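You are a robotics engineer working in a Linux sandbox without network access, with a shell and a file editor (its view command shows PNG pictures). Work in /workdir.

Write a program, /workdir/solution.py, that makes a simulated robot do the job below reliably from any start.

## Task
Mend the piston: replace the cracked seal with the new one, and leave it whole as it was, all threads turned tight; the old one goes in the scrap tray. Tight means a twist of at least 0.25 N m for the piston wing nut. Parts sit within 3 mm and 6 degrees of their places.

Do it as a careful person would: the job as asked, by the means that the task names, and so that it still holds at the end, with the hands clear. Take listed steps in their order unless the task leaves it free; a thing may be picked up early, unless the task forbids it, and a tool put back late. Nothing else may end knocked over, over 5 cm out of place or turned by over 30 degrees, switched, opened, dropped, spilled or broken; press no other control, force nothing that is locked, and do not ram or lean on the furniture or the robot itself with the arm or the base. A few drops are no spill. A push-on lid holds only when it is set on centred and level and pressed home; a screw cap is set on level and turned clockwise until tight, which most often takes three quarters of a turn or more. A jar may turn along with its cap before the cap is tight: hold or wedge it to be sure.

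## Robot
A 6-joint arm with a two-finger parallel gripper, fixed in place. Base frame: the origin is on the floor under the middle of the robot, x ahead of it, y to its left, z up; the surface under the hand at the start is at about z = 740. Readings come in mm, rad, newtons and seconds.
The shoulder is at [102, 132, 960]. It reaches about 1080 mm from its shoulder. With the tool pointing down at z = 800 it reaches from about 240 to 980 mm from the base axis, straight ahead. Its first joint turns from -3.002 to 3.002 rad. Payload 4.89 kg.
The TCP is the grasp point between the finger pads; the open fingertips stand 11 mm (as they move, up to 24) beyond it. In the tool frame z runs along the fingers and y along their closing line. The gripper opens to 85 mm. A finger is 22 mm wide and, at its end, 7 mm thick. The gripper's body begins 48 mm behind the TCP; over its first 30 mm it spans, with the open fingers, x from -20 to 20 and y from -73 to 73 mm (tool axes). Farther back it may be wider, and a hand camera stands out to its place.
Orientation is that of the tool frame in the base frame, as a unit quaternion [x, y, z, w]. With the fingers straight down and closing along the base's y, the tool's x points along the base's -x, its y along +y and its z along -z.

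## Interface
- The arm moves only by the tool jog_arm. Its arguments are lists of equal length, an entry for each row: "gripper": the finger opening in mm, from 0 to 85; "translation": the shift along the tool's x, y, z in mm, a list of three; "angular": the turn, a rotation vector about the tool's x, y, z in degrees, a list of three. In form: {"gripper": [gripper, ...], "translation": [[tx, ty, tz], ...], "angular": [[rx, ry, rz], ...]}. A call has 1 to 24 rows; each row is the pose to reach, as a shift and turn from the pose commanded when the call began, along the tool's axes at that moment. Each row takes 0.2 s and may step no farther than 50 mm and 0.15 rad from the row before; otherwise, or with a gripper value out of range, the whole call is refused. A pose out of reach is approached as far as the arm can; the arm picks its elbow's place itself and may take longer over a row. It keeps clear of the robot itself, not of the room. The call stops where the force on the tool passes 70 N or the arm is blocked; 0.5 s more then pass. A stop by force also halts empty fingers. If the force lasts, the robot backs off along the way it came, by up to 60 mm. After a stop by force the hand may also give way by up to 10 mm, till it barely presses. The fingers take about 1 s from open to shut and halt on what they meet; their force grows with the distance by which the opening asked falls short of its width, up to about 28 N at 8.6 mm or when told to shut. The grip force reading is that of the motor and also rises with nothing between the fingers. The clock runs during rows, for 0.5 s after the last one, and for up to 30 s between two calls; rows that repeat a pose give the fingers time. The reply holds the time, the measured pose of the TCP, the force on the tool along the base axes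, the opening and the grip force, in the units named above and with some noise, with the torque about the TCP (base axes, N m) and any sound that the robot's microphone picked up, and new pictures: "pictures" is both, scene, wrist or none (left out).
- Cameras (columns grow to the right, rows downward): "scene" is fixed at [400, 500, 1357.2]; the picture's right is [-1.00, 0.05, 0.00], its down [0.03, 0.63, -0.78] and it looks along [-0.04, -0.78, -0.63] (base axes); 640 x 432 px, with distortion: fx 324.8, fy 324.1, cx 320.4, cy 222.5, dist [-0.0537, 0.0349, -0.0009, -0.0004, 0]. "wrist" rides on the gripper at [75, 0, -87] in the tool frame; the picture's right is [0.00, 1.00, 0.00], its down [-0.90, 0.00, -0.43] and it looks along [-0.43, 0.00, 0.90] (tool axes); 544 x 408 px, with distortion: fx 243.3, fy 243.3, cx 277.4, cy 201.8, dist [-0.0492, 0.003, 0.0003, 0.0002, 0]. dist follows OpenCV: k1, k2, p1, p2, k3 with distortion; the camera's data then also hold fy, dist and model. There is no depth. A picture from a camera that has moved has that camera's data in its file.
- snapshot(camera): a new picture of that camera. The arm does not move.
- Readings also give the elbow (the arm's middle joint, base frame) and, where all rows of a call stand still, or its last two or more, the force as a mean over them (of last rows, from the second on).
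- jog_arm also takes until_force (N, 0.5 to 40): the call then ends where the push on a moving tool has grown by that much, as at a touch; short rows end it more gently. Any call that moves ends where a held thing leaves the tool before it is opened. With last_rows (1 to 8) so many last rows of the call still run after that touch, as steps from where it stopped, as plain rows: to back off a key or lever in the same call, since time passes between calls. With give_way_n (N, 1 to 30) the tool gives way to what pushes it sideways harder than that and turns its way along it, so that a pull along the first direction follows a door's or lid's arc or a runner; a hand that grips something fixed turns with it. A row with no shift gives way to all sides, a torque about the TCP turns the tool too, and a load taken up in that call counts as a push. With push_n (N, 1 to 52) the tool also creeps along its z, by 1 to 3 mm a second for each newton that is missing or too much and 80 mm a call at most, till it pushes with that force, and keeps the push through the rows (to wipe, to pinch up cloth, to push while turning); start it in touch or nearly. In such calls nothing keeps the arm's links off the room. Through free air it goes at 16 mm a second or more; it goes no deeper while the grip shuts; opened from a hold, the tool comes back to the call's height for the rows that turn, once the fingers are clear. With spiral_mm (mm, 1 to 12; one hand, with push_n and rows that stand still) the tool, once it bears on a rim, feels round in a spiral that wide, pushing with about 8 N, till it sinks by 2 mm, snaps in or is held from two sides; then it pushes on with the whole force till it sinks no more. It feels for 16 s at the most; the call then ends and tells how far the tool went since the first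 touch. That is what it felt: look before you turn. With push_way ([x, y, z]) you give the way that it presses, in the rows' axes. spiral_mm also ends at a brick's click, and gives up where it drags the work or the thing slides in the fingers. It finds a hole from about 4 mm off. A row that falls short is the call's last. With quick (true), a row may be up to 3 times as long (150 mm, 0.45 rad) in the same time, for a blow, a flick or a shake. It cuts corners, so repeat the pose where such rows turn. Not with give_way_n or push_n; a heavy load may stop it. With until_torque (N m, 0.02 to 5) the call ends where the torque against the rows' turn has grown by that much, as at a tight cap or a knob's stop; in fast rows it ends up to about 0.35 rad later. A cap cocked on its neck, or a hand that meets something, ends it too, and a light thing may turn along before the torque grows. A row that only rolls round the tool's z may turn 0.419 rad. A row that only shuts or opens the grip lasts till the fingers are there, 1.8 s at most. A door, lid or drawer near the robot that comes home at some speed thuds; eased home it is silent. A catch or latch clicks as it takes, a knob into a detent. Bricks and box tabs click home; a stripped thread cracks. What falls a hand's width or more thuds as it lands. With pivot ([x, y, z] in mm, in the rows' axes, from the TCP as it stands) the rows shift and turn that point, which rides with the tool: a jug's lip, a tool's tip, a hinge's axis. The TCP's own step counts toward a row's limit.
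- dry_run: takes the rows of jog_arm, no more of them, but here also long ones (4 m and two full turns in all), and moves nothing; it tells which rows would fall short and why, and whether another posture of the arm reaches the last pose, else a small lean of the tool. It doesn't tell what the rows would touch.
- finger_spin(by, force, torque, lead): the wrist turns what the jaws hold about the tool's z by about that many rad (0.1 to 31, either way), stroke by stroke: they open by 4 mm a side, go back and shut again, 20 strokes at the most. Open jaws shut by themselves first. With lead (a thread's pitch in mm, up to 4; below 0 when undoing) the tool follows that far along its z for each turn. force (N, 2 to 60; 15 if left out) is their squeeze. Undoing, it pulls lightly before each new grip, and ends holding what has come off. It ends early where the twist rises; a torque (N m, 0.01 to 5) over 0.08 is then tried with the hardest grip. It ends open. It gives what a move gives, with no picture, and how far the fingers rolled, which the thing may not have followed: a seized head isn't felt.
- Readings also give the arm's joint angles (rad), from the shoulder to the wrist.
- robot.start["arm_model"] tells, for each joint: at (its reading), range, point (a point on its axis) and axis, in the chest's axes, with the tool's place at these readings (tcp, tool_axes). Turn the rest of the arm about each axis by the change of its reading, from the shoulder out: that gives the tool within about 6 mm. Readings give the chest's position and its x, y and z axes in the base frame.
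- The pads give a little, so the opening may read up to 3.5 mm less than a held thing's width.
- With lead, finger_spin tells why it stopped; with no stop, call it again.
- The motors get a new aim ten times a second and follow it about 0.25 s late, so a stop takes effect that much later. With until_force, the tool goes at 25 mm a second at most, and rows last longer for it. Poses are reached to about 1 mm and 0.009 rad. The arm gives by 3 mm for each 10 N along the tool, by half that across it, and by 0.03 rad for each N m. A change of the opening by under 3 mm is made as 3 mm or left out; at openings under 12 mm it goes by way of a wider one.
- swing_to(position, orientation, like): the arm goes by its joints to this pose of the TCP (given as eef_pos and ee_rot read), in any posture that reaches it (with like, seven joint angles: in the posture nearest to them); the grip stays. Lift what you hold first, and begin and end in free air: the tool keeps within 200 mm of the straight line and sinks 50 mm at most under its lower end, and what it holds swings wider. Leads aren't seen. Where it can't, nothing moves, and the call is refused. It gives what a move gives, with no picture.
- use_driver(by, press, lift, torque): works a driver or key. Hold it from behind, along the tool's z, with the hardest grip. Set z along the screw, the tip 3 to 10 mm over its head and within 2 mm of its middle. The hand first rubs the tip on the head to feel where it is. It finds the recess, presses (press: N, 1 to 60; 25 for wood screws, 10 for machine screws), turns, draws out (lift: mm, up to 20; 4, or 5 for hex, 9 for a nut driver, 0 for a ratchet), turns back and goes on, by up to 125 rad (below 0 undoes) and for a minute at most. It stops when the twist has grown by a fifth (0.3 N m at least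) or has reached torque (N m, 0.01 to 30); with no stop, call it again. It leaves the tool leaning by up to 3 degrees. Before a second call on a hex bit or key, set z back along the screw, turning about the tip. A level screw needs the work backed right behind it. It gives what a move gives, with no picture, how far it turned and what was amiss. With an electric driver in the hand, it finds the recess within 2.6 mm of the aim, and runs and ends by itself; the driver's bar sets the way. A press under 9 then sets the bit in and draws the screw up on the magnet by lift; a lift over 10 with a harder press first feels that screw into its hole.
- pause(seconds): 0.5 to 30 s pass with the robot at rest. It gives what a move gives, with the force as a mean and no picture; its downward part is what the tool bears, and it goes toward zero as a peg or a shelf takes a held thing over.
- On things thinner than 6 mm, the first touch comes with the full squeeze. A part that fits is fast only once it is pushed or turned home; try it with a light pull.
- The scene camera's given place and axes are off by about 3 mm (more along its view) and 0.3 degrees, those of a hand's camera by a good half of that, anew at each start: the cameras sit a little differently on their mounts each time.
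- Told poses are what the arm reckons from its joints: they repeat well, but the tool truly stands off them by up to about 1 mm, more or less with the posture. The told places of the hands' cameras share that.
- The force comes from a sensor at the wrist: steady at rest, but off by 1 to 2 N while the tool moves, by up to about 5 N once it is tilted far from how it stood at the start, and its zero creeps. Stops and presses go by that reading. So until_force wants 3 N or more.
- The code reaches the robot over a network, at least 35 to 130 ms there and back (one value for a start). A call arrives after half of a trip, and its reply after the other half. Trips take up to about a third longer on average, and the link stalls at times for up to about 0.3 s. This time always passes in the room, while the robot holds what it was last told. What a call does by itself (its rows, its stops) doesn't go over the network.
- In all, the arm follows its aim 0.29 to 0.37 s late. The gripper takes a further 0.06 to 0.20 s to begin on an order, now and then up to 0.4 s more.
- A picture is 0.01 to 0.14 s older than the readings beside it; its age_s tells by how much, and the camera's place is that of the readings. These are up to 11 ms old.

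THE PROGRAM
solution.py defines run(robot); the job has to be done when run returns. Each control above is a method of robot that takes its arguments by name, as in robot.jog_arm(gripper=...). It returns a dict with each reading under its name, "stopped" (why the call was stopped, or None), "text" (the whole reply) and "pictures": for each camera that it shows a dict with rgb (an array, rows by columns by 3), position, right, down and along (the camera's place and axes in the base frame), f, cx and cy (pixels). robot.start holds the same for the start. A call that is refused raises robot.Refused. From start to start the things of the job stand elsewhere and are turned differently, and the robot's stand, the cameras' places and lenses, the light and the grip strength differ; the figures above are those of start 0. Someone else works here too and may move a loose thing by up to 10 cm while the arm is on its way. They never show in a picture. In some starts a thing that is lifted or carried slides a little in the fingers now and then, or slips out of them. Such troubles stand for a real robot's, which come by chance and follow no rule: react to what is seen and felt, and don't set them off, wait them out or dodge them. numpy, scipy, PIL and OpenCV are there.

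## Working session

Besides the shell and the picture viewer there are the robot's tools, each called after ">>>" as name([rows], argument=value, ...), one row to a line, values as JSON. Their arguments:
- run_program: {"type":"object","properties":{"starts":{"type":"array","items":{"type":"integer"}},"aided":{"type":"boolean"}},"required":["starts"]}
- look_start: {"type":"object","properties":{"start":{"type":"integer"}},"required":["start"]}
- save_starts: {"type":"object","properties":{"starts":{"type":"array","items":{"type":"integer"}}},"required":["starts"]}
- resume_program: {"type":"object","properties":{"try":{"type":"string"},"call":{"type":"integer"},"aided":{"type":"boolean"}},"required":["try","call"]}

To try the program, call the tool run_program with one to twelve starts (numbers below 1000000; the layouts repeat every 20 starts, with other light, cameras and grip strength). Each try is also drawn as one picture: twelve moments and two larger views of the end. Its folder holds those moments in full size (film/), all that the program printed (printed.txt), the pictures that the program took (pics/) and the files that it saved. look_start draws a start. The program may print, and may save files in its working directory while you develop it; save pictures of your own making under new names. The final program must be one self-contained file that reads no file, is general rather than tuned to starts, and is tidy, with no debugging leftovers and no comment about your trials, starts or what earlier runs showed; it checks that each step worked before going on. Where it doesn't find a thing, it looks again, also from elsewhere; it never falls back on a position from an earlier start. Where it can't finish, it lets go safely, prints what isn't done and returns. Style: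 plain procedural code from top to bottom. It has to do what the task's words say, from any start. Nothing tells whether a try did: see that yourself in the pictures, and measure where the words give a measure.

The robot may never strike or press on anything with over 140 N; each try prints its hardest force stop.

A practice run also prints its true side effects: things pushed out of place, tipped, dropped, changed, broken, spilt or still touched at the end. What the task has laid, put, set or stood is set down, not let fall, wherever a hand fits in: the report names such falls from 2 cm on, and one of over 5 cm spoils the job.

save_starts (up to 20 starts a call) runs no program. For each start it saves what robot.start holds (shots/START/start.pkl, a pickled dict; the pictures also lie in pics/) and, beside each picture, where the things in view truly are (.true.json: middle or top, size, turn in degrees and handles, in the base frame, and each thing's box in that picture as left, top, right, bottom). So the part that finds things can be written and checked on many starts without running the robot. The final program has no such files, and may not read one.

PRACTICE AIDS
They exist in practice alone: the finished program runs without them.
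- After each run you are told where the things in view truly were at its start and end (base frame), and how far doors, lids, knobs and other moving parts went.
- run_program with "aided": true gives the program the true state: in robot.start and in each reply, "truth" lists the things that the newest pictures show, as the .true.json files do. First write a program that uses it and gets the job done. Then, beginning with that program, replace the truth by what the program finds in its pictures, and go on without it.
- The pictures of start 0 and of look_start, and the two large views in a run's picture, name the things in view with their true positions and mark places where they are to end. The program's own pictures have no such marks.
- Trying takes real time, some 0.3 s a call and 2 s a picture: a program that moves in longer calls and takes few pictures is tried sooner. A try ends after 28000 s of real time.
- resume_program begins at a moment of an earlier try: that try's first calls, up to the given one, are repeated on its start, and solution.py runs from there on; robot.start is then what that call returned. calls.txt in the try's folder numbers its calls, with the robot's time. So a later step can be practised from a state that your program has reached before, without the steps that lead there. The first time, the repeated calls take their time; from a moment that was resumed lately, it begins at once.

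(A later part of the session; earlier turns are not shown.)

View /workdir/w0.png

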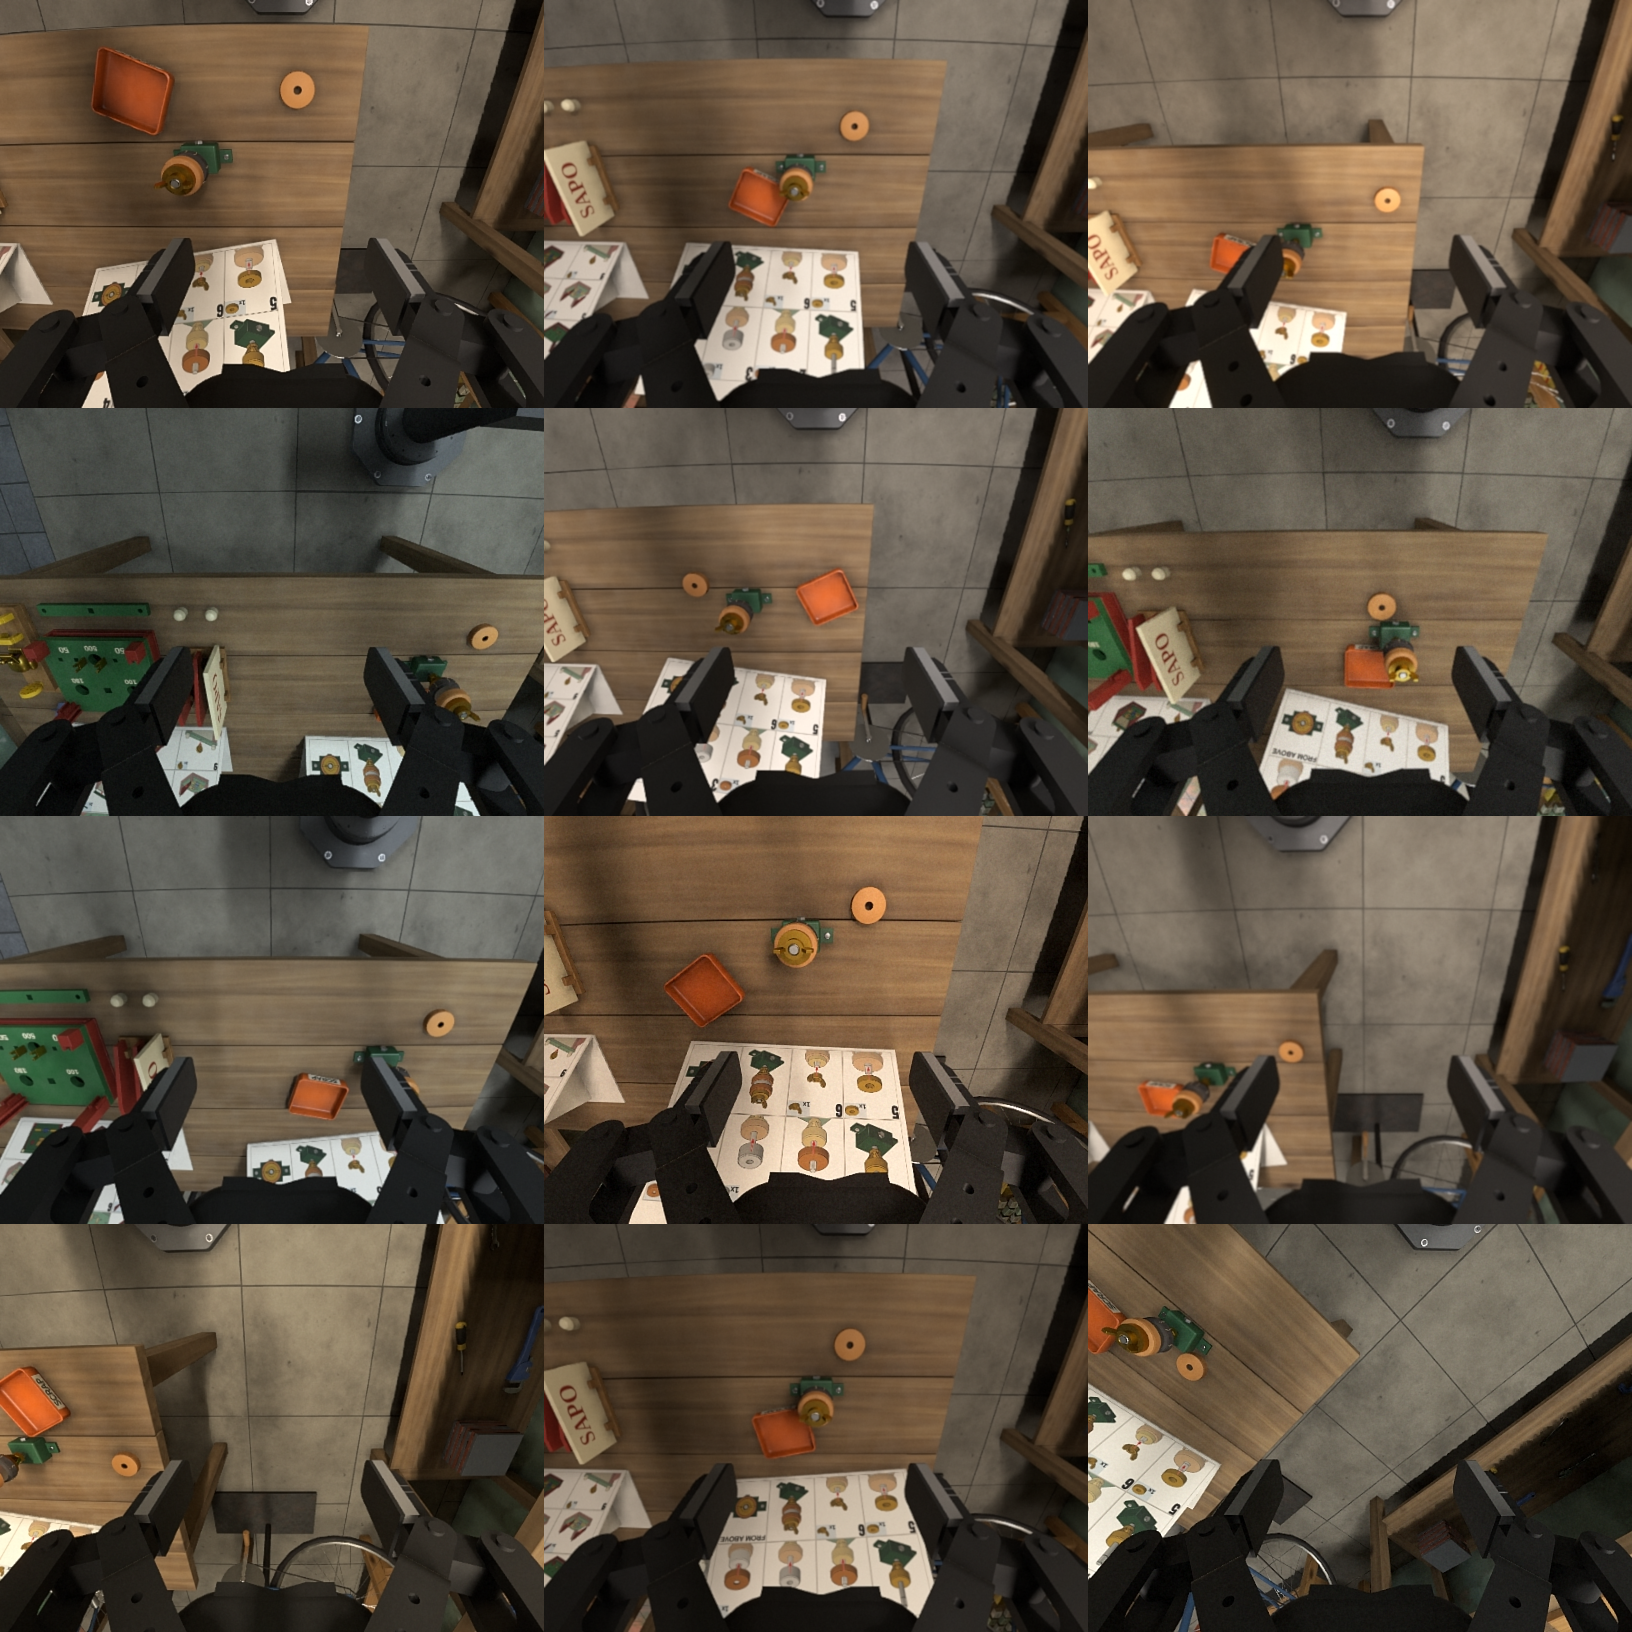

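View /workdir/s0.png

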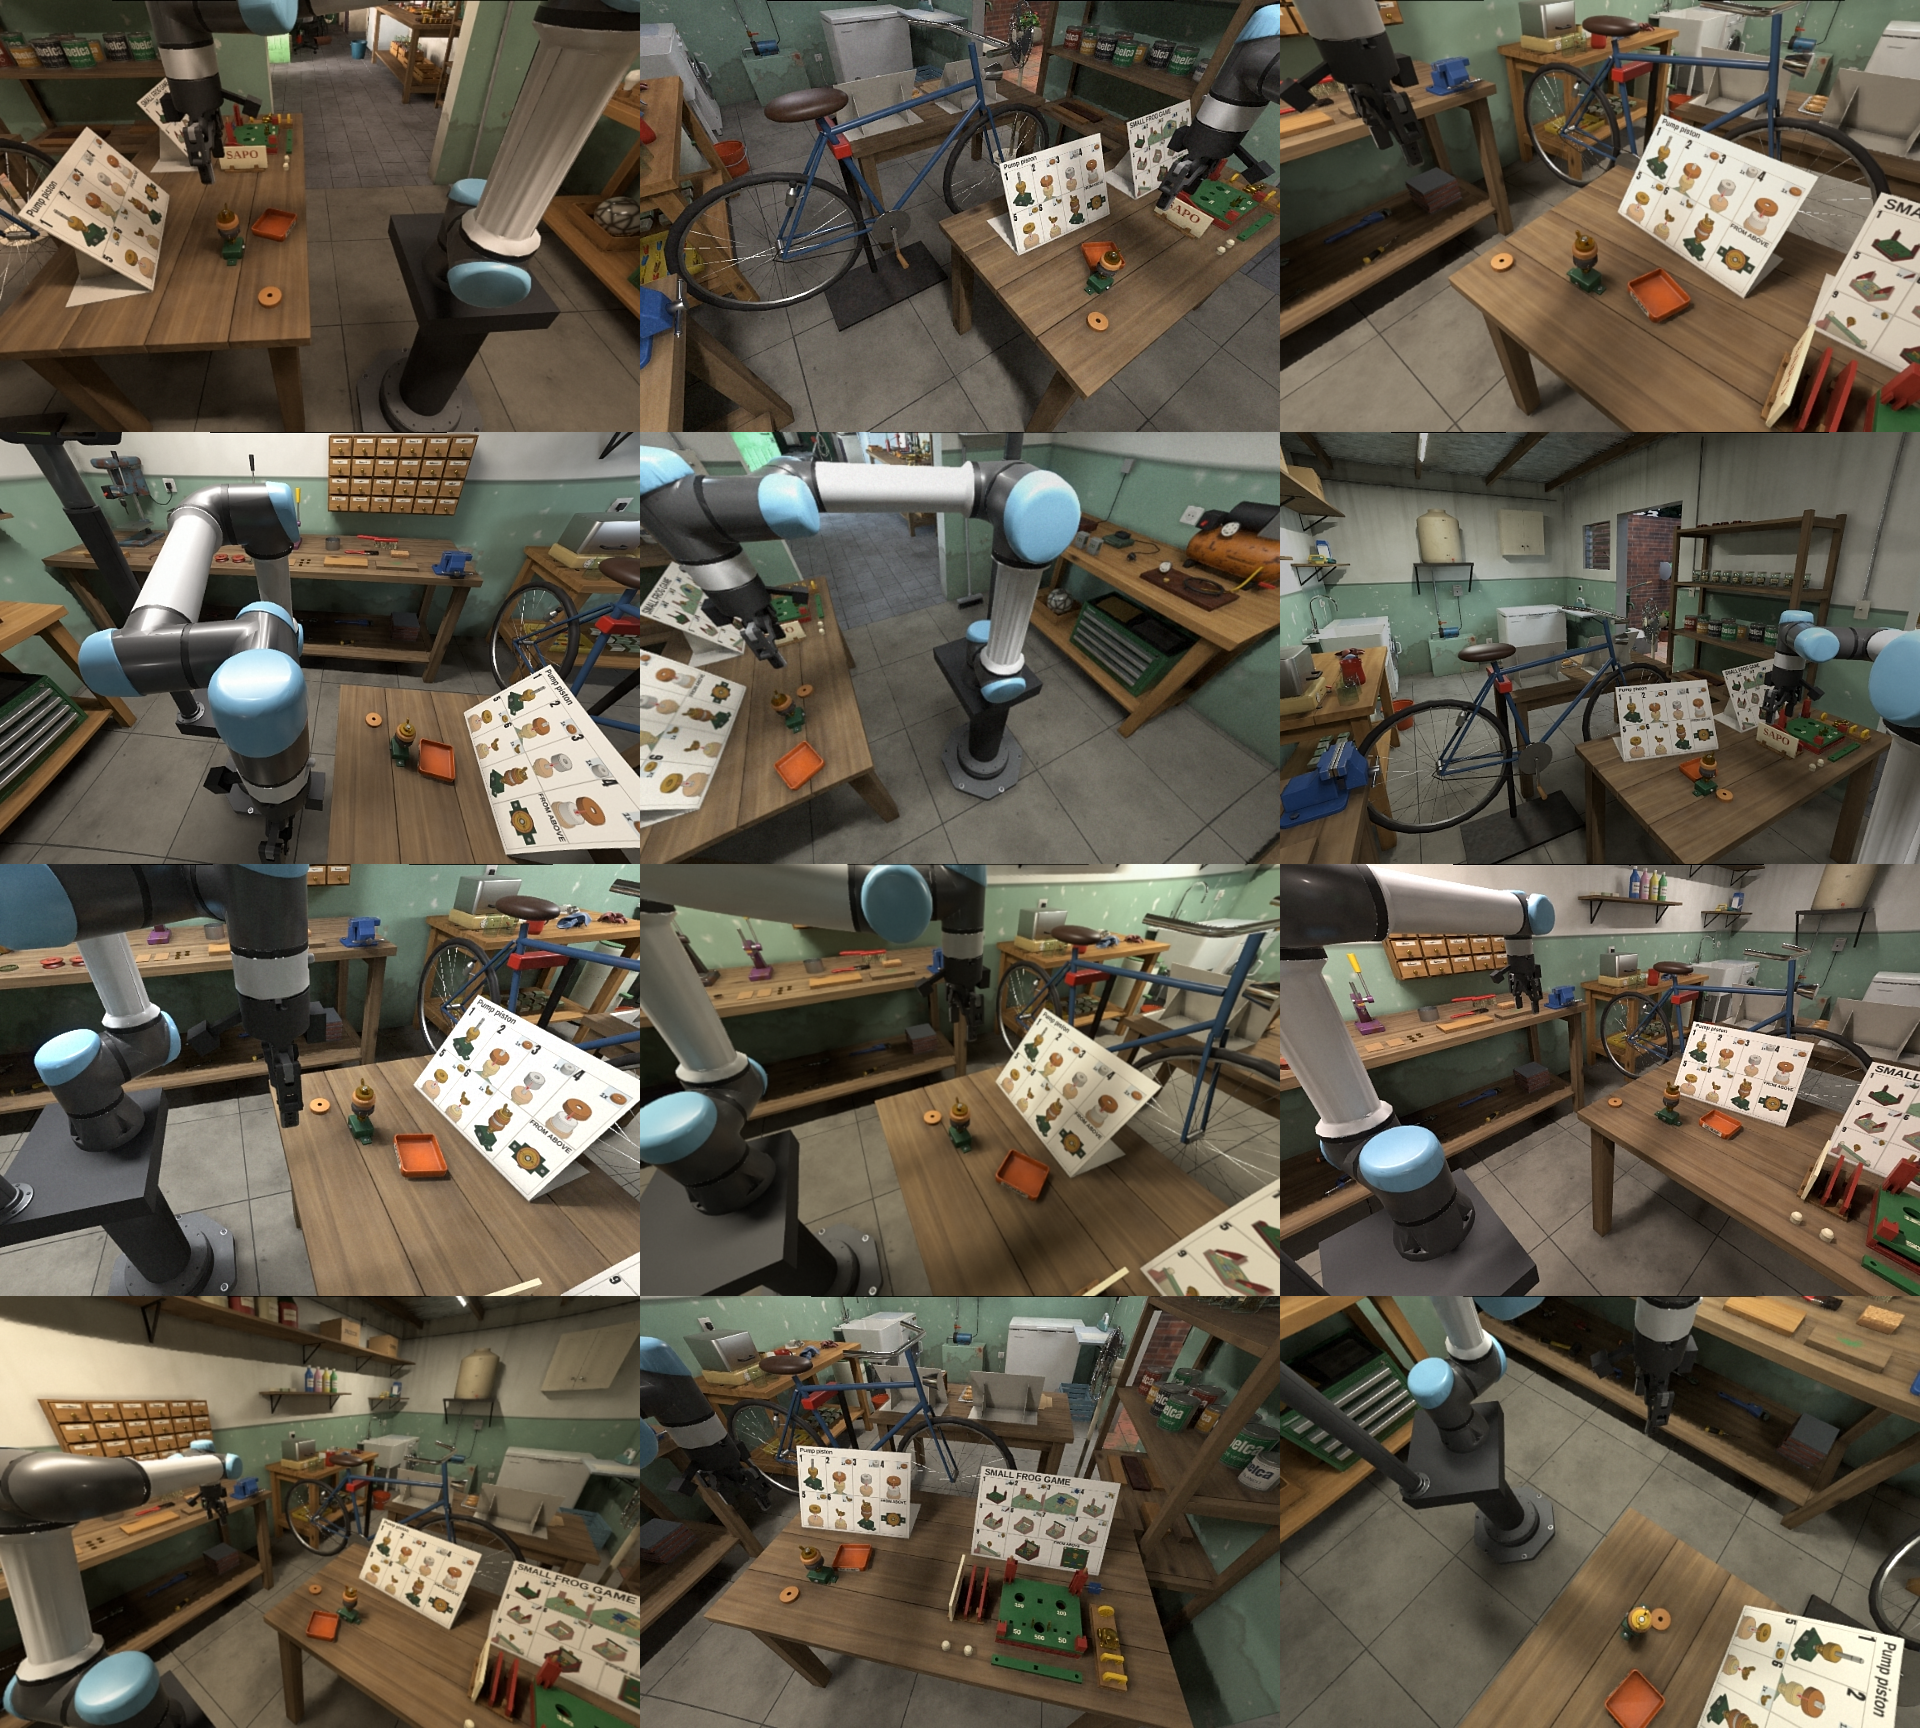

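View /workdir/w1.png

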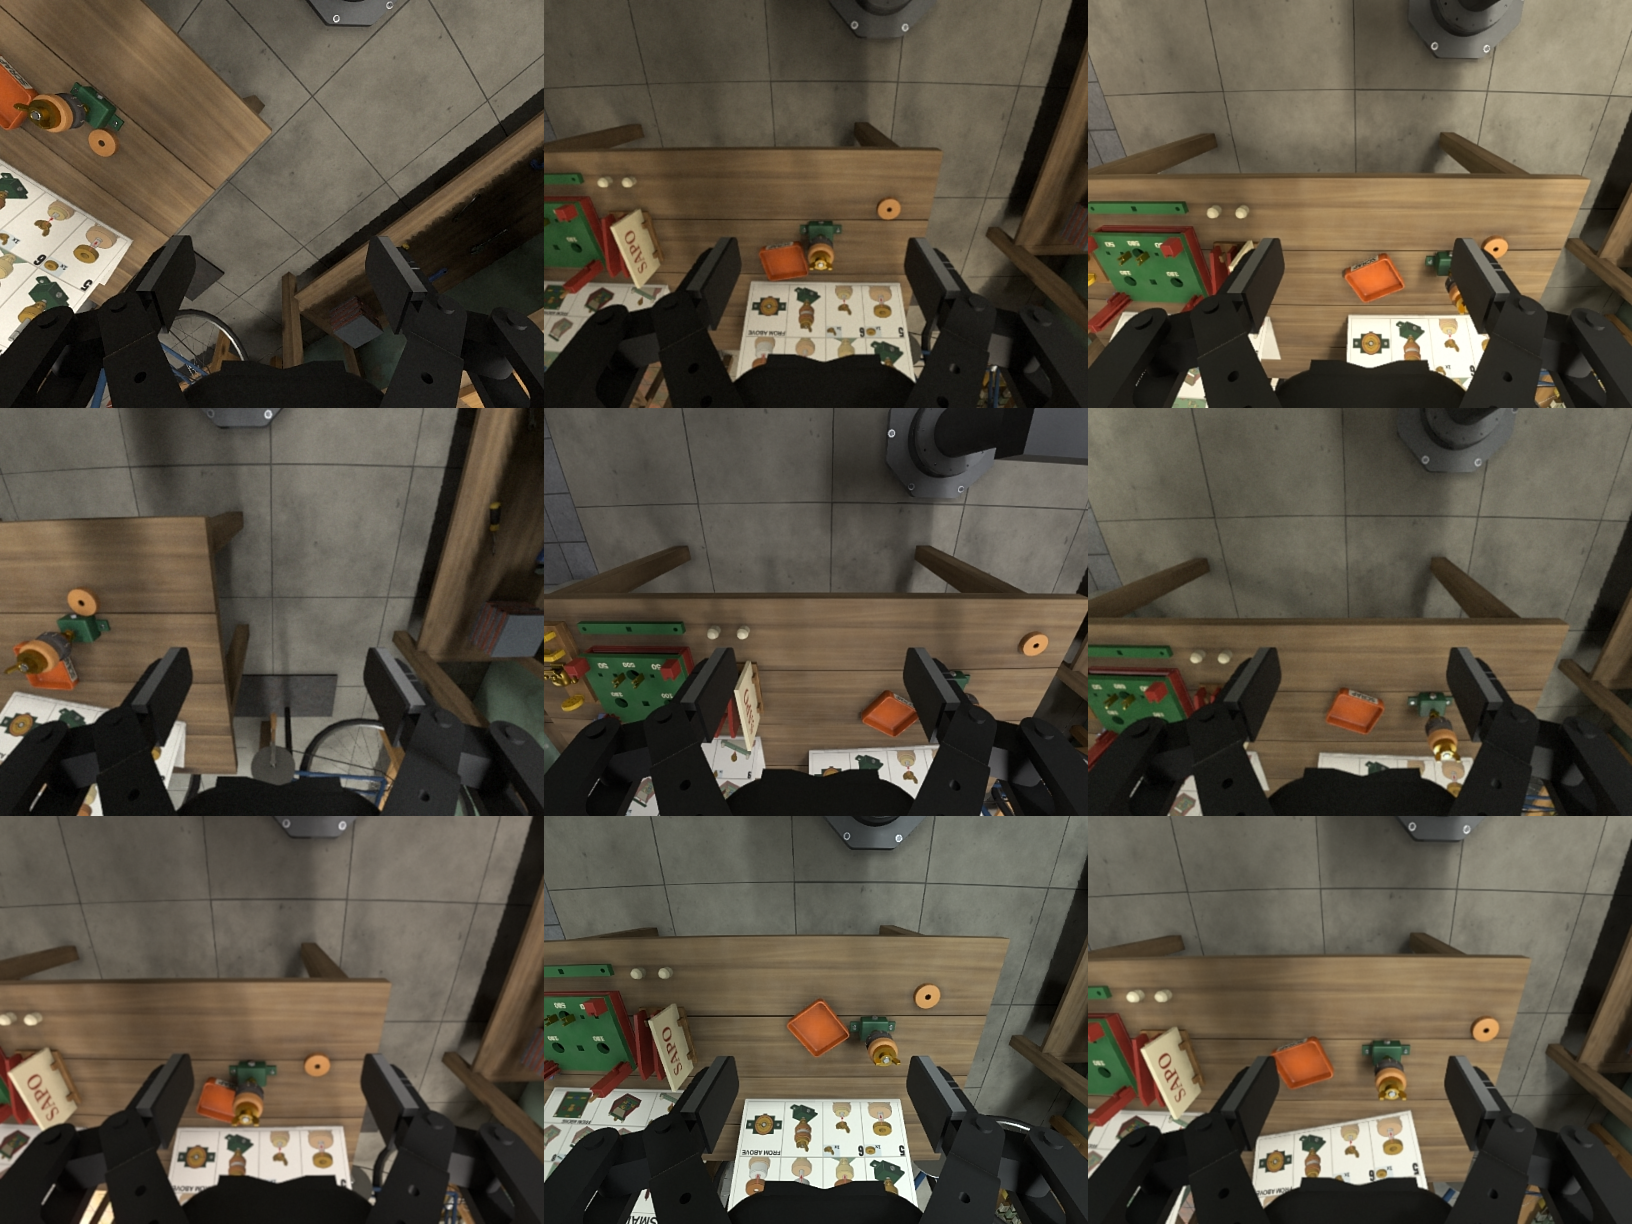

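View /workdir/s1.png

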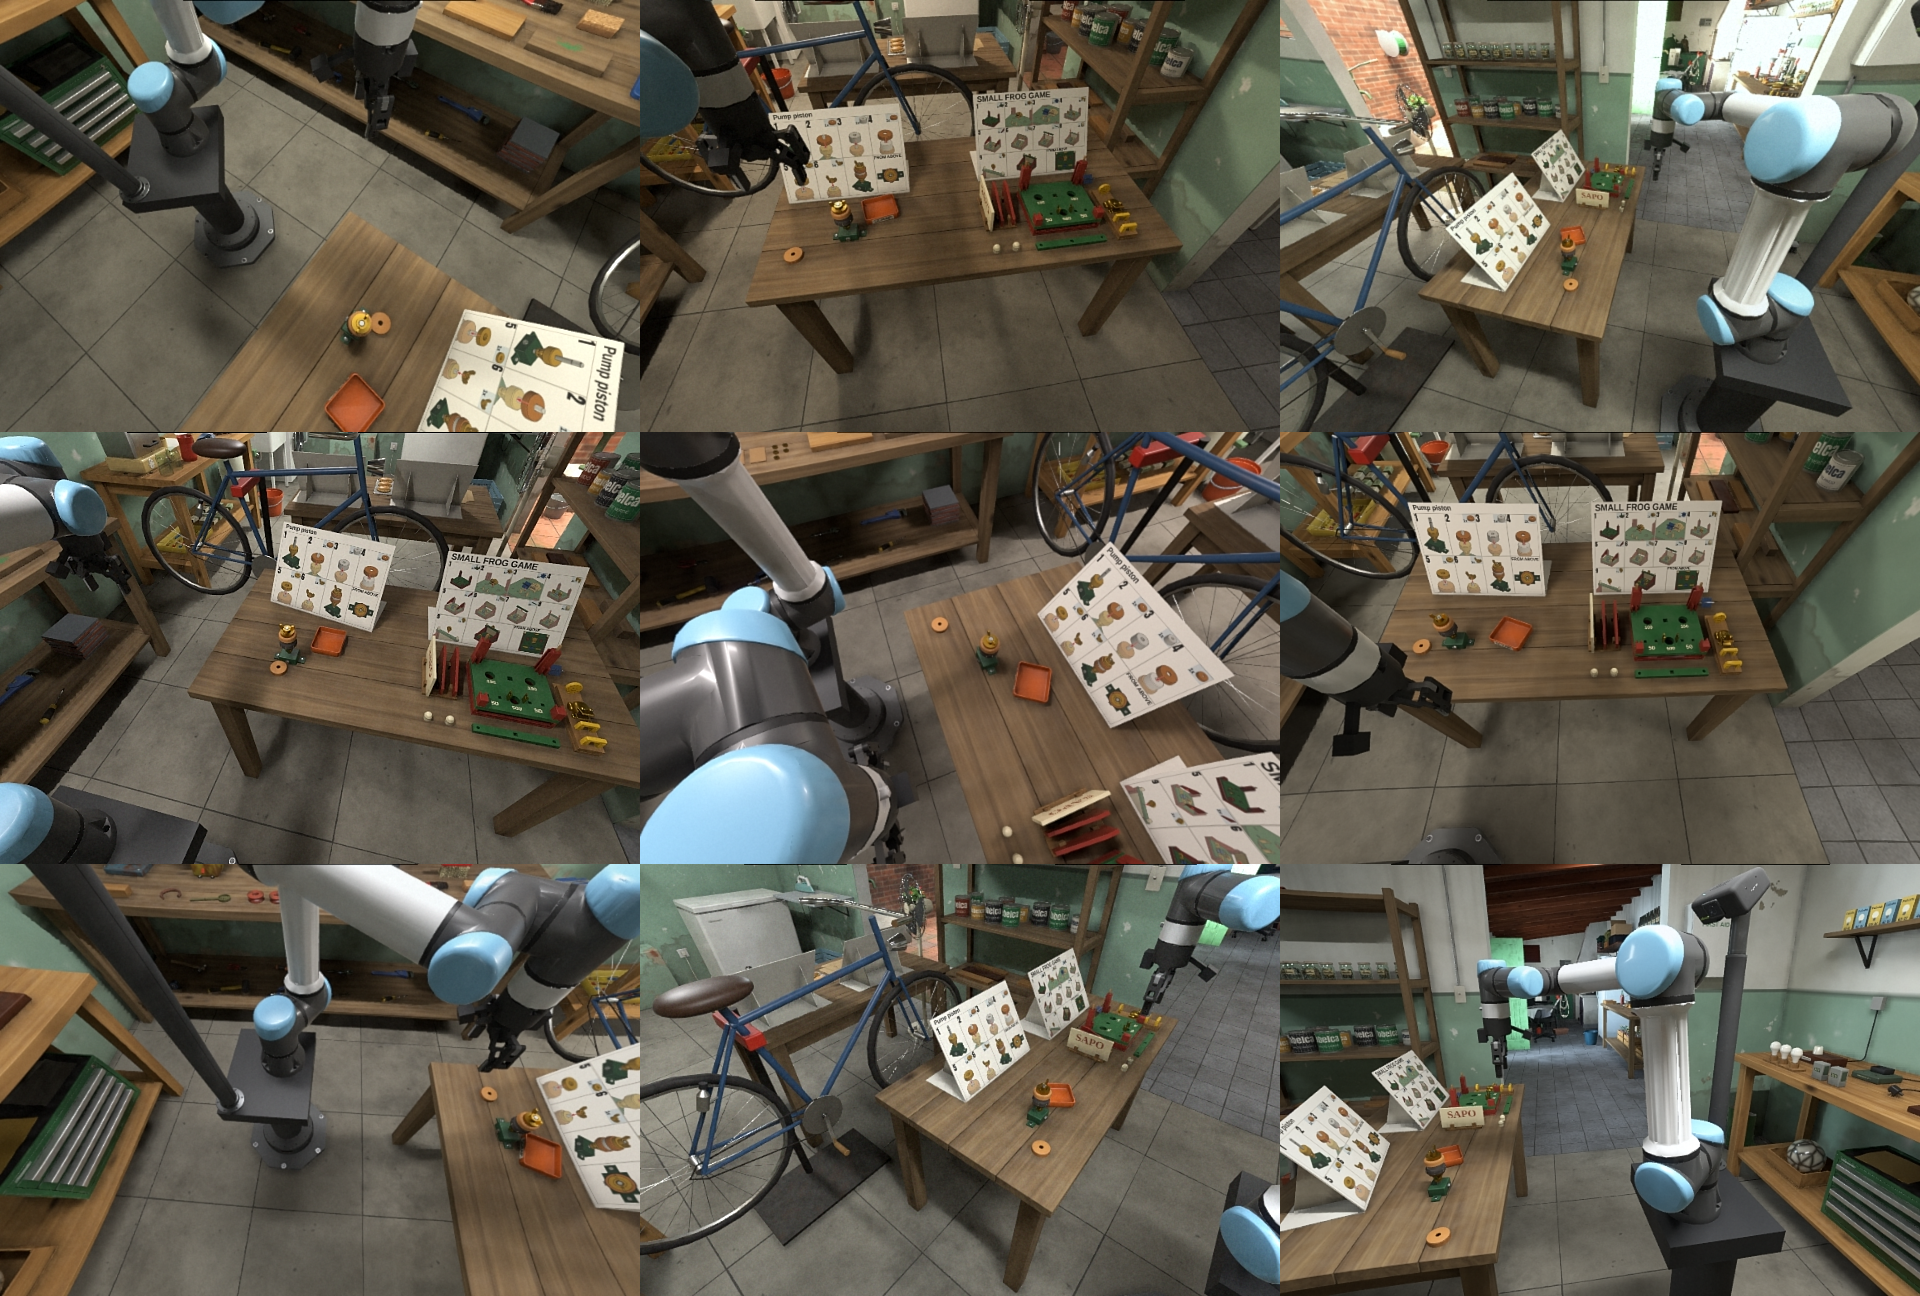

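```bash
cd /workdir; python3 - <<'E'
import json,pickle,numpy as np
for i in range(20):
    d={}
    for c in ('scene','wrist'):
        for th in json.load(open(f'/workdir/shots/{i}/pics/000_{c}.true.json'))['things']:
            if 'centre' in th: d[(th['name'],tuple(th['centre']))]=th
    p=[th for th in d.values() if th['name']=='piston wing nut'][0]
    a=np.radians(p['yaw']+90);R=np.array([[np.cos(a),np.sin(a)],[-np.sin(a),np.cos(a)]])
    print(i,p['centre'],p['yaw'],[(th['name'],(R@(np.array(th['centre'][:2])-p['centre'][:2])).round().tolist(),th['yaw']) for th in d.values() if th['centre'][:2]!=p['centre'][:2]])
E
```

```text
0 [600.0, -150.0, 878.0] -90.0 [('seal', [-108.0, 164.0], 137.0), ('scrap tray', [-107.0, -97.0], -113.0)]
1 [650.0, -150.0, 878.0] -90.0 [('seal', [-83.0, 106.0], -150.0), ('scrap tray', [65.0, -88.0], -118.0)]
2 [800.0, -150.0, 878.0] -90.0 [('seal', [-87.0, 199.0], -22.0)]
3 [600.0, -200.0, 878.0] -90.0 [('seal', [-76.0, 106.0], -144.0), ('post knob', [-130.0, -445.0], -90.0), ('post knob', [-130.0, -505.0], -90.0), ('lettered back board', [25.0, -442.0], 0.0)]
4 [700.0, -150.0, 878.0] -90.0 [('seal', [-36.0, -114.0], 67.0), ('scrap tray', [-7.0, 179.0], 116.0)]
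5 [700.0, -150.0, 878.0] -90.0 [('seal', [-60.0, -28.0], 34.0), ('scrap tray', [82.0, -49.0], -93.0)]
6 [650.0, -100.0, 878.0] -90.0 [('seal', [-80.0, 104.0], -75.0), ('post knob', [-130.0, -445.0], -90.0), ('lettered back board', [25.0, -442.0], 0.0), ('post knob', [-130.0, -505.0], -90.0)]
7 [600.0, -50.0, 878.0] -90.0 [('seal', [-46.0, 107.0], 23.0), ('pump piston leaflet', [312.0, -31.0], -93.0), ('scrap tray', [94.0, -179.0], -57.0)]
8 [800.0, -100.0, 878.0] -90.0 [('seal', [-62.0, 201.0], -144.0)]
9 [700.0, -150.0, 878.0] -90.0 [('seal', [38.0, 195.0], -168.0)]
10 [650.0, -100.0, 878.0] -90.0 [('seal', [-85.0, 59.0], 113.0), ('scrap tray', [87.0, -66.0], -78.0)]
11 [495.0, -636.0, 878.0] -135.0 [('seal', [50.0, 43.0], -98.0)]
12 [750.0, -250.0, 878.0] -90.0 [('seal', [-61.0, 161.0], -126.0)]
13 [700.0, -200.0, 878.0] -90.0 [('seal', [-39.0, 98.0], -119.0)]
14 [700.0, -250.0, 878.0] -90.0 [('seal', [-53.0, 21.0], 159.0)]
15 [600.0, -200.0, 878.0] -90.0 [('seal', [-98.0, 169.0], 53.0), ('post knob', [-130.0, -445.0], -90.0), ('post knob', [-130.0, -505.0], -90.0)]
16 [750.0, -200.0, 878.0] -90.0 [('seal', [-15.0, 114.0], 72.0)]
17 [800.0, -200.0, 878.0] -90.0 [('seal', [-18.0, 139.0], -27.0)]
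18 [700.0, -100.0, 878.0] -90.0 [('seal', [-76.0, 112.0], 48.0), ('scrap tray', [0.0, -125.0], 37.0)]
19 [750.0, -250.0, 878.0] -90.0 [('seal', [-53.0, 204.0], 116.0)]
```

```bash
mkdir -p /workdir/dev; cd /workdir; cat > dev/base.py <<'E'
import numpy as np, cv2, time
from scipy.spatial.transform import Rotation as Rot

class S: pass

def down(yaw, tilt=0.0):
    """Tool frame with the fingers down, the camera side toward `yaw`."""
    c, s = np.cos(yaw), np.sin(yaw)
    R = np.array([[c, s, 0], [s, -c, 0], [0, 0, -1.0]])
    return R @ Rot.from_rotvec([0, tilt, 0]).as_matrix()

def pose(r):
    return np.array(r['eef_pos'], float), Rot.from_quat(r['ee_rot']).as_matrix()

def show(tag, r):
    print(tag, 't', r['time_s'], 'p', r['eef_pos'], 'F', r['contact_force'], 'T', r['wrist_torque'], 'w', r['width'], 'g', r['grasp_force'], 'stop', r['stopped'])

def go(robot, p, R=None, grip=None, step=45, hold=0, **kw):
    p0, R0 = pose(S.r)
    if R is None: R = R0
    if grip is not None: S.grip = grip
    d = R0.T @ (np.array(p, float) - p0)
    rv = Rot.from_matrix(R0.T @ R).as_rotvec()
    n = max(1, int(np.ceil(max(np.linalg.norm(d) / step, np.linalg.norm(rv) / 0.14))))
    if n + hold > 24:
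        go(robot, (p0 + p) / 2, R0 @ Rot.from_rotvec(rv / 2).as_matrix(), step=step)
        return go(robot, p, R, step=step, hold=hold, **kw)
    f = [min(1, (i + 1) / n) for i in range(n + hold)]
    kw.setdefault('pictures', 'none')
    S.r = robot.jog_arm(gripper=[S.grip] * len(f), translation=[(d * k).tolist() for k in f], angular=[np.degrees(rv * k).tolist() for k in f], **kw)
    return S.r
E
cat dev/base.py > solution.py; cat >> solution.py <<'E'

def run(robot):
    S.r = robot.start; S.grip = 85
    print(robot.start['truth'])
    P = np.array([600, -150, 0.])
    r = go(robot, P + [0, 0, 1000], down(np.pi), pictures='wrist'); show('a', r); print(r['text']); print(r.keys())
    r = go(robot, P + [0, 0, 930], down(np.pi), pictures='wrist'); show('a', r)
    r = go(robot, P + [70, 0, 930], down(np.pi), pictures='wrist'); show('a', r)
    r = go(robot, P + [-80, 0, 930], down(np.pi, -0.5), pictures='wrist'); show('a', r)
    r = go(robot, P + [-70, 0, 860], down(np.pi, -0.8), pictures='both'); show('a', r)
    r = go(robot, P + [-70, 0, 1000], down(np.pi, -0.8), pictures='wrist'); show('a', r)
    r = go(robot, P + [70, 0, 980], down(np.pi, -0.6), pictures='wrist'); show('a', r)
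    r = go(robot, P + [-108, 164, 1000], down(np.pi)); show('a', r)
    r = go(robot, P + [-108, 164, 790], down(np.pi), pictures='wrist'); show('a', r)
    r = go(robot, P + [-108, 164, 1000], down(np.pi)); show('a', r)
    print(r['text'])
E
```

```text
(no output)
```

>>> run_program(starts=[0], aided=true)

```text
start 0: the program ran to its end; ended at 16 s after 10 calls; force stops 0; side effects: none; picture: runs/002_start0/film.png
truly, at the start (base frame, mm): seal middle [492.0, 14.0, 747.0], turned 137.0 degrees; piston spacer middle [600.0, -150.0, 841.0], turned -90.0 degrees; seal middle [600.0, -150.0, 850.0], turned -90.0 degrees; brass follower middle [600.0, -150.0, 862.0], turned -90.0 degrees; piston wing nut middle [600.0, -150.0, 878.0], turned -90.0 degrees; cracked seal middle [600.0, -150.0, 822.0], turned -90.0 degrees; scrap top [493.0, -247.0, 744.0], turned -113.0 degrees; scrap tray middle [493.0, -247.0, 753.0], turned -113.0 degrees
truly, at the end (base frame, mm): seal middle [492.0, 14.0, 747.0], turned 137.0 degrees; piston spacer middle [600.0, -150.0, 841.0], turned -90.0 degrees; seal middle [600.0, -150.0, 850.0], turned -90.0 degrees; brass follower middle [600.0, -150.0, 862.0], turned -90.0 degrees; piston wing nut middle [600.0, -150.0, 878.0], turned -90.0 degrees; cracked seal middle [600.0, -150.0, 822.0], turned -90.0 degrees; scrap top [493.0, -247.0, 744.0], turned -113.0 degrees; scrap tray middle [493.0, -247.0, 753.0], turned -113.0 degrees
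'yaw': -90.0, 'tilt': 0, 'foot_top_z': [867.0, 890.0]}, {'name': 'cracked seal', 'centre': [600.0, -150.0, 822.0], 'size': [56.0, 55.0, 14.0], 'yaw': -90.0, 'tilt': 0, 'foot_top_z': [815.0, 829.0]}, {'name': 'scrap', 'top': [493.0, -247.0, 744.0], 'size': [104.0, 94.0], 'yaw': -113.0}, {'name': 'scrap tray', 'centre': [493.0, -247.0, 753.0], 'size': [110.0, 100.0, 26.0], 'yaw': -113.0, 'tilt': 0, 'foot_top_z': [740.0, 766.0]}]
a t 1.7 p [599.7, -150.1, 1000.3] F [-0.1, -0.9, 0.1] T [0.15, 0.01, 0.0] w 85.3 g 0.0 stop None
time_s: 1.7
eef_pos: [599.7, -150.1, 1000.3]
ee_rot: [0.0, 1.0, 0.001, -0.001]
contact_force: [-0.1, -0.9, 0.1]
wrist_torque: [0.15, 0.01, 0.0]
width: 85.3
grasp_force: 0.0
joint angles: [-0.513, 0.182, 0.0, 1.742, 1.922, 1.571, -0.513]
elbow: [130.0, -31.9, 1378.0]
joints allow a turn about the tool's z of: [3.491, -2.443]
chest position: [0.1, -0.0, 960.0]
chest axes: [[1.0, -0.0001, 0.0], [0.0001, 1.0, 0.0], [0.0, 0.0, 1.0]]
dict_keys(['stopped', 'text', 'time_s', 'eef_pos', 'ee_rot', 'contact_force', 'wrist_torque', 'width', 'grasp_force', 'joint angles', 'elbow', "joints allow a turn about the tool's z of", 'chest position', 'chest axes', 'truth', 'pictures'])
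a t 2.8 p [600.7, -150.5, 929.8] F [0.2, -0.6, 0.0] T [0.11, 0.04, 0.0] w 85.3 g 0.0 stop None
a t 4.0 p [670.0, -149.5, 930.2] F [-0.5, -1.0, -0.2] T [0.17, -0.06, 0.0] w 85.3 g 0.1 stop None
a t 5.7 p [519.8, -149.7, 929.8] F [2.2, -1.7, -0.8] T [0.21, 0.21, 0.07] w 85.3 g 0.0 stop None
a t 7.0 p [529.9, -150.5, 860.3] F [2.2, -1.8, -0.6] T [0.16, 0.1, 0.16] w 85.3 g 0.1 stop None
a t 8.6 p [529.7, -149.4, 999.9] F [1.7, -1.9, -1.5] T [0.18, -0.02, 0.15] w 85.3 g 0.1 stop None
a t 10.2 p [670.0, -150.1, 980.2] F [0.7, -1.6, -1.1] T [0.17, -0.04, 0.1] w 85.3 g 0.1 stop None
a t 12.2 p [491.8, 13.6, 1000.2] F [-0.3, -0.8, 0.1] T [0.16, -0.04, -0.02] w 85.3 g 0.1 stop None
a t 13.9 p [491.3, 14.1, 789.7] F [-0.1, -0.6, 0.0] T [0.1, 0.0, 0.0] w 85.3 g 0.0 stop None
a t 15.7 p [492.3, 14.0, 1000.2] F [-0.7, -0.5, -0.2] T [0.1, -0.08, -0.02] w 85.3 g 0.0 stop None
time_s: 15.7
eef_pos: [492.3, 14.0, 1000.2]
ee_rot: [-0.001, 1.0, 0.0, 0.001]
contact_force: [-0.7, -0.5, -0.2]
wrist_torque: [0.1, -0.08, -0.02]
width: 85.3
grasp_force: 0.0
joint angles: [-0.283, -0.131, 0.0, 2.065, 1.936, 1.571, -0.284]
elbow: [9.0, 22.1, 1380.9]
joints allow a turn about the tool's z of: [3.316, -2.793]
chest position: [0.1, -0.0, 960.0]
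chest axes: [[1.0, 0.0, 0.0], [0.0, 1.0, 0.0], [0.0, 0.0, 1.0]]
```

```bash
cd /workdir; ls -R runs/002_start0; cat runs/002_start0/calls.txt | cut -c1-200; cat > dev/sheet.py <<'E'
import sys,cv2,numpy as np
def sheet(ims,n,scale=1.0):
    ims=[cv2.resize(i,None,fx=scale,fy=scale,interpolation=cv2.INTER_CUBIC if scale>1 else cv2.INTER_AREA) for i in ims]
    h=max(i.shape[0] for i in ims);w=max(i.shape[1] for i in ims)
    ims=[cv2.copyMakeBorder(i,0,h-i.shape[0],0,w-i.shape[1],0) for i in ims]
    while len(ims)%n: ims.append(np.zeros_like(ims[0]))
    return np.vstack([np.hstack(ims[i:i+n]) for i in range(0,len(ims),n)])
if __name__=='__main__':
    out,n,sc=sys.argv[1],int(sys.argv[2]),float(sys.argv[3])
    ims=[]
    for f in sys.argv[4:]:
        im=cv2.imread(f); cv2.putText(im,f.split('/')[-1][:14],(3,14),0,0.45,(0,255,255),1); ims.append(im)
    cv2.imwrite(out,sheet(ims,n,sc))
E
python3 dev/sheet.py v.png 2 1.6 runs/002_start0/pics/00[1-5]_wrist.png runs/002_start0/pics/007_wrist.png
```

```text
runs/002_start0:
calls.txt
film
film.png
pics
printed.txt
solution.py

runs/002_start0/film:
00_0s.png
01_0s.png
02_6s.png
03_6s.png
04_6s.png
05_7s.png
06_7s.png
07_12s.png
08_12s.png
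09_12s.png
10_16s.png
11_16s.png

runs/002_start0/pics:
000_scene.json
000_scene.png
000_wrist.json
000_wrist.png
001_wrist.json
001_wrist.png
002_wrist.json
002_wrist.png
003_wrist.json
003_wrist.png
004_wrist.json
004_wrist.png
006_scene.json
006_scene.png
006_wrist.json
006_wrist.png
007_wrist.json
007_wrist.png
008_wrist.json
008_wrist.png
011_wrist.json
011_wrist.png
1 1.7 s jog_arm
2 2.8 s jog_arm
3 4.0 s jog_arm
4 5.7 s jog_arm
5 7.0 s jog_arm
6 8.6 s jog_arm
7 10.2 s jog_arm
8 12.2 s jog_arm
9 13.9 s jog_arm
10 15.7 s jog_arm
```

View /workdir/v.png

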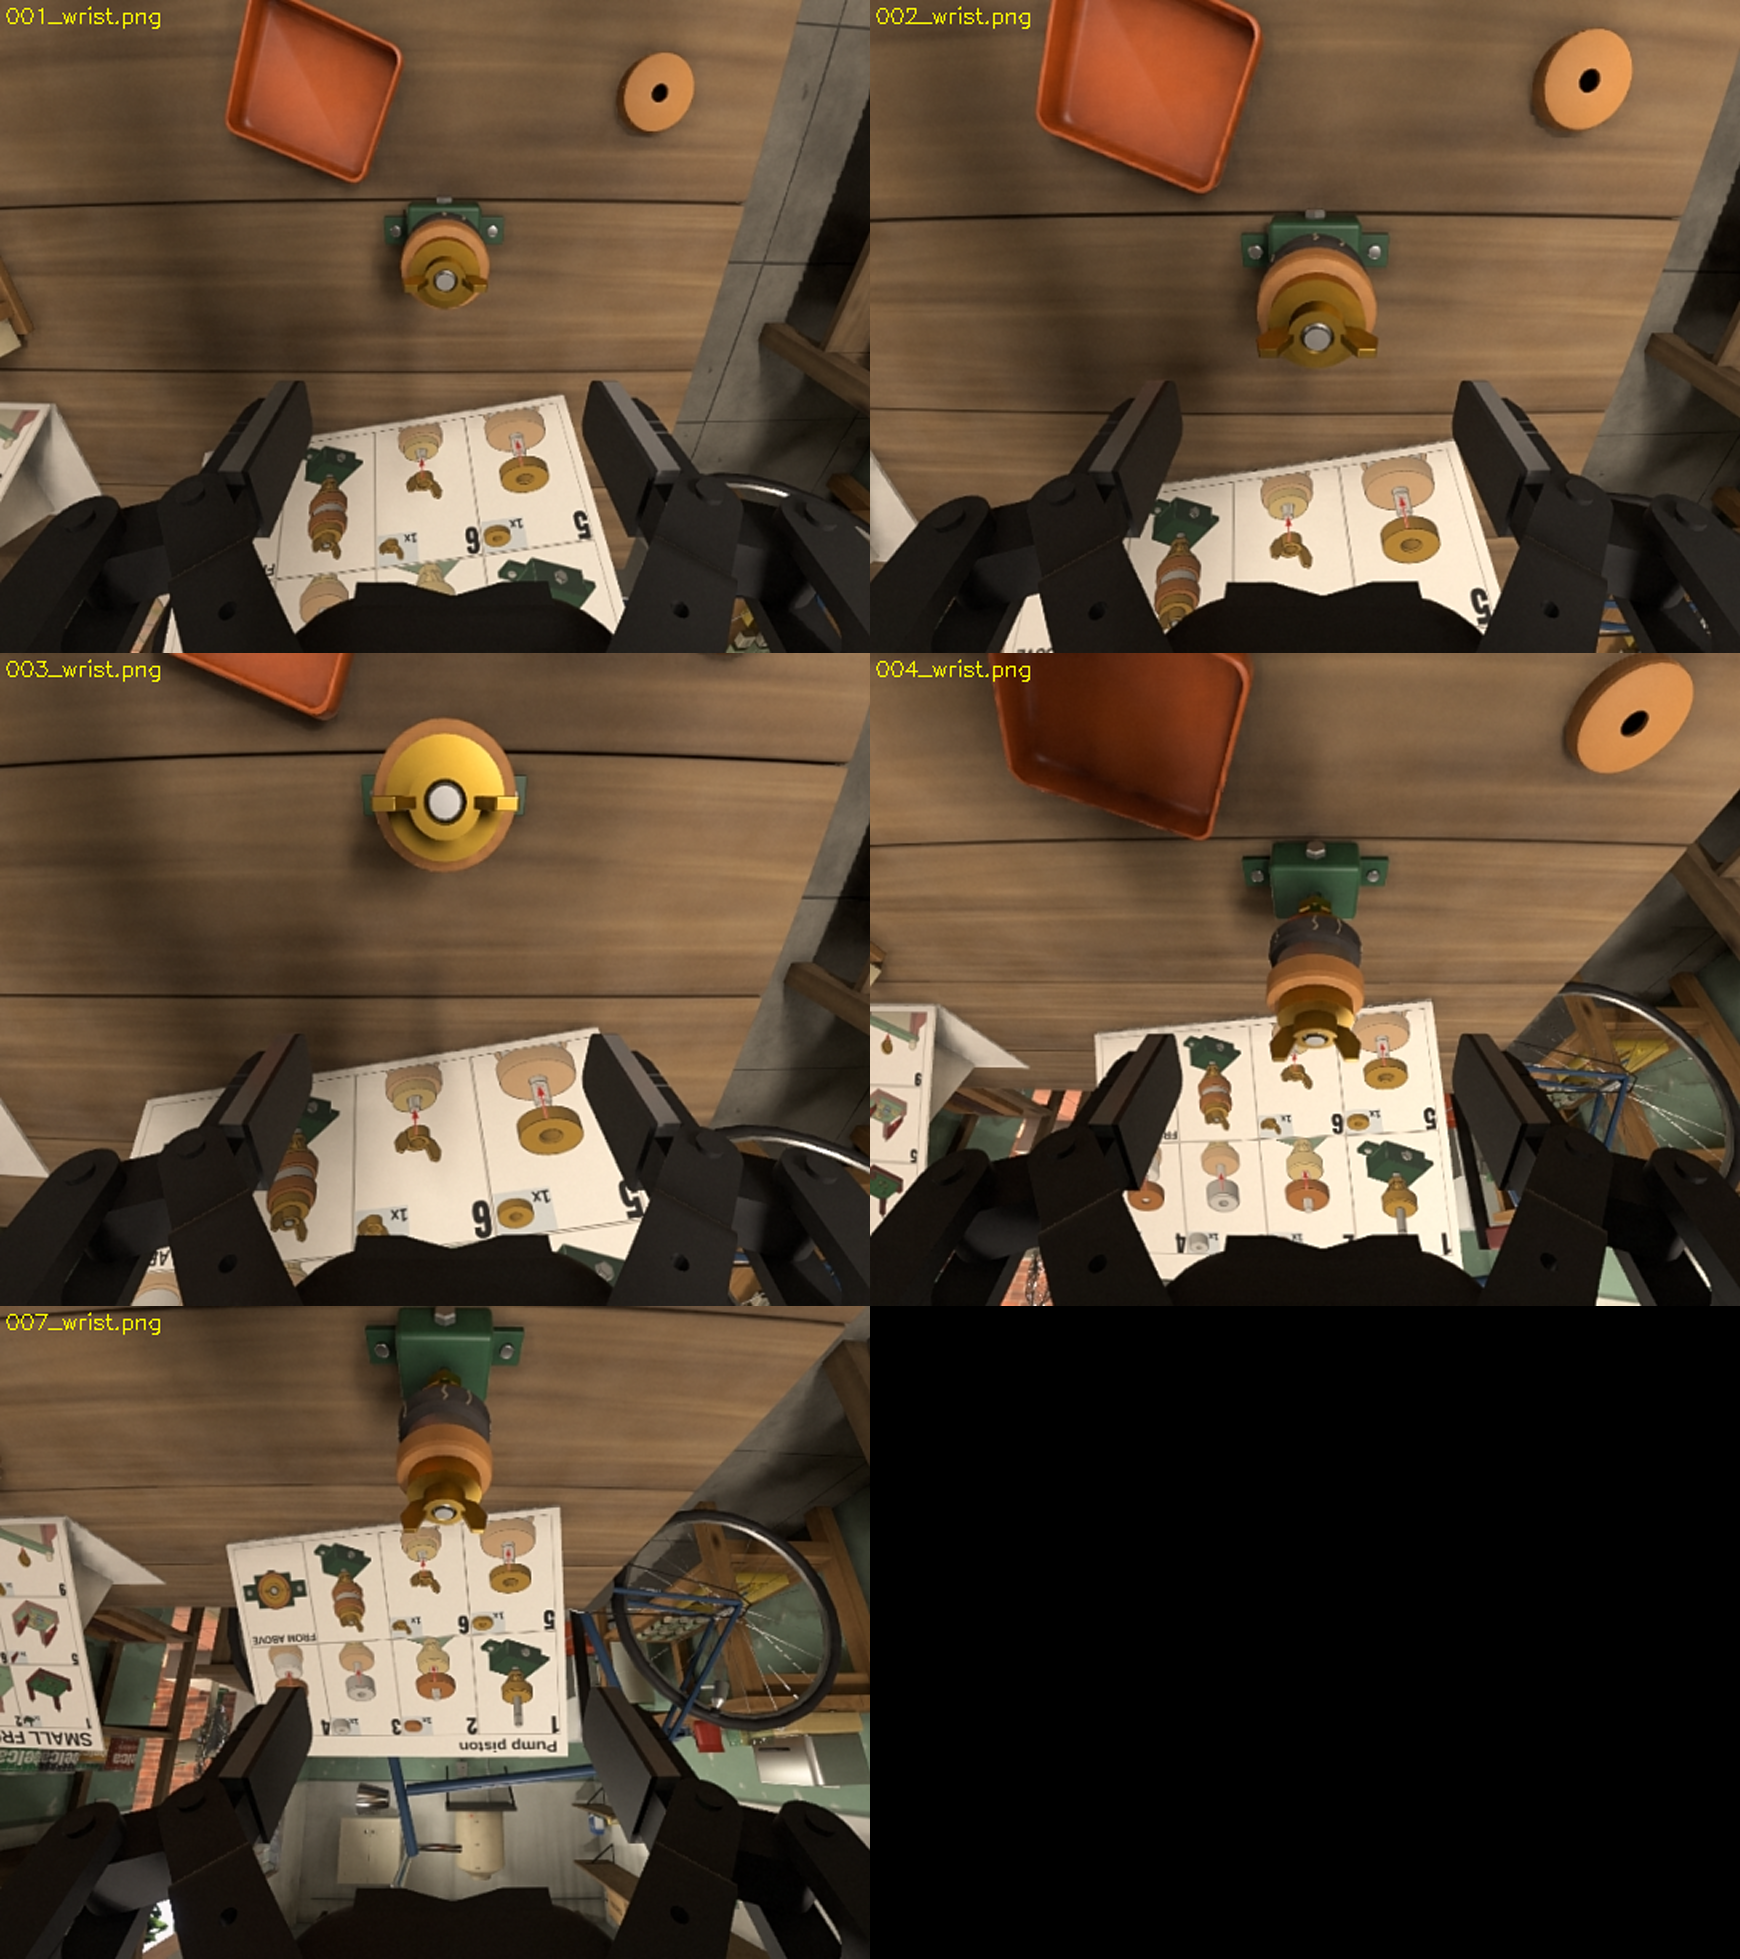

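```bash
cd /workdir; python3 - <<'E'
import cv2,sys
sys.path.insert(0,'dev')
from sheet import sheet
d='runs/002_start0/pics/'
a=cv2.imread(d+'006_wrist.png')[60:300,170:390][::-1,::-1]
b=cv2.imread(d+'008_wrist.png')[100:340,100:440][::-1,::-1]
c=cv2.imread(d+'011_wrist.png')[100:340,170:390]
import numpy as np
cv2.imwrite('v.png',cv2.resize(np.hstack([a,b,c]),None,fx=2.5,fy=2.5,interpolation=cv2.INTER_CUBIC))
E
```

```text
(no output)
```

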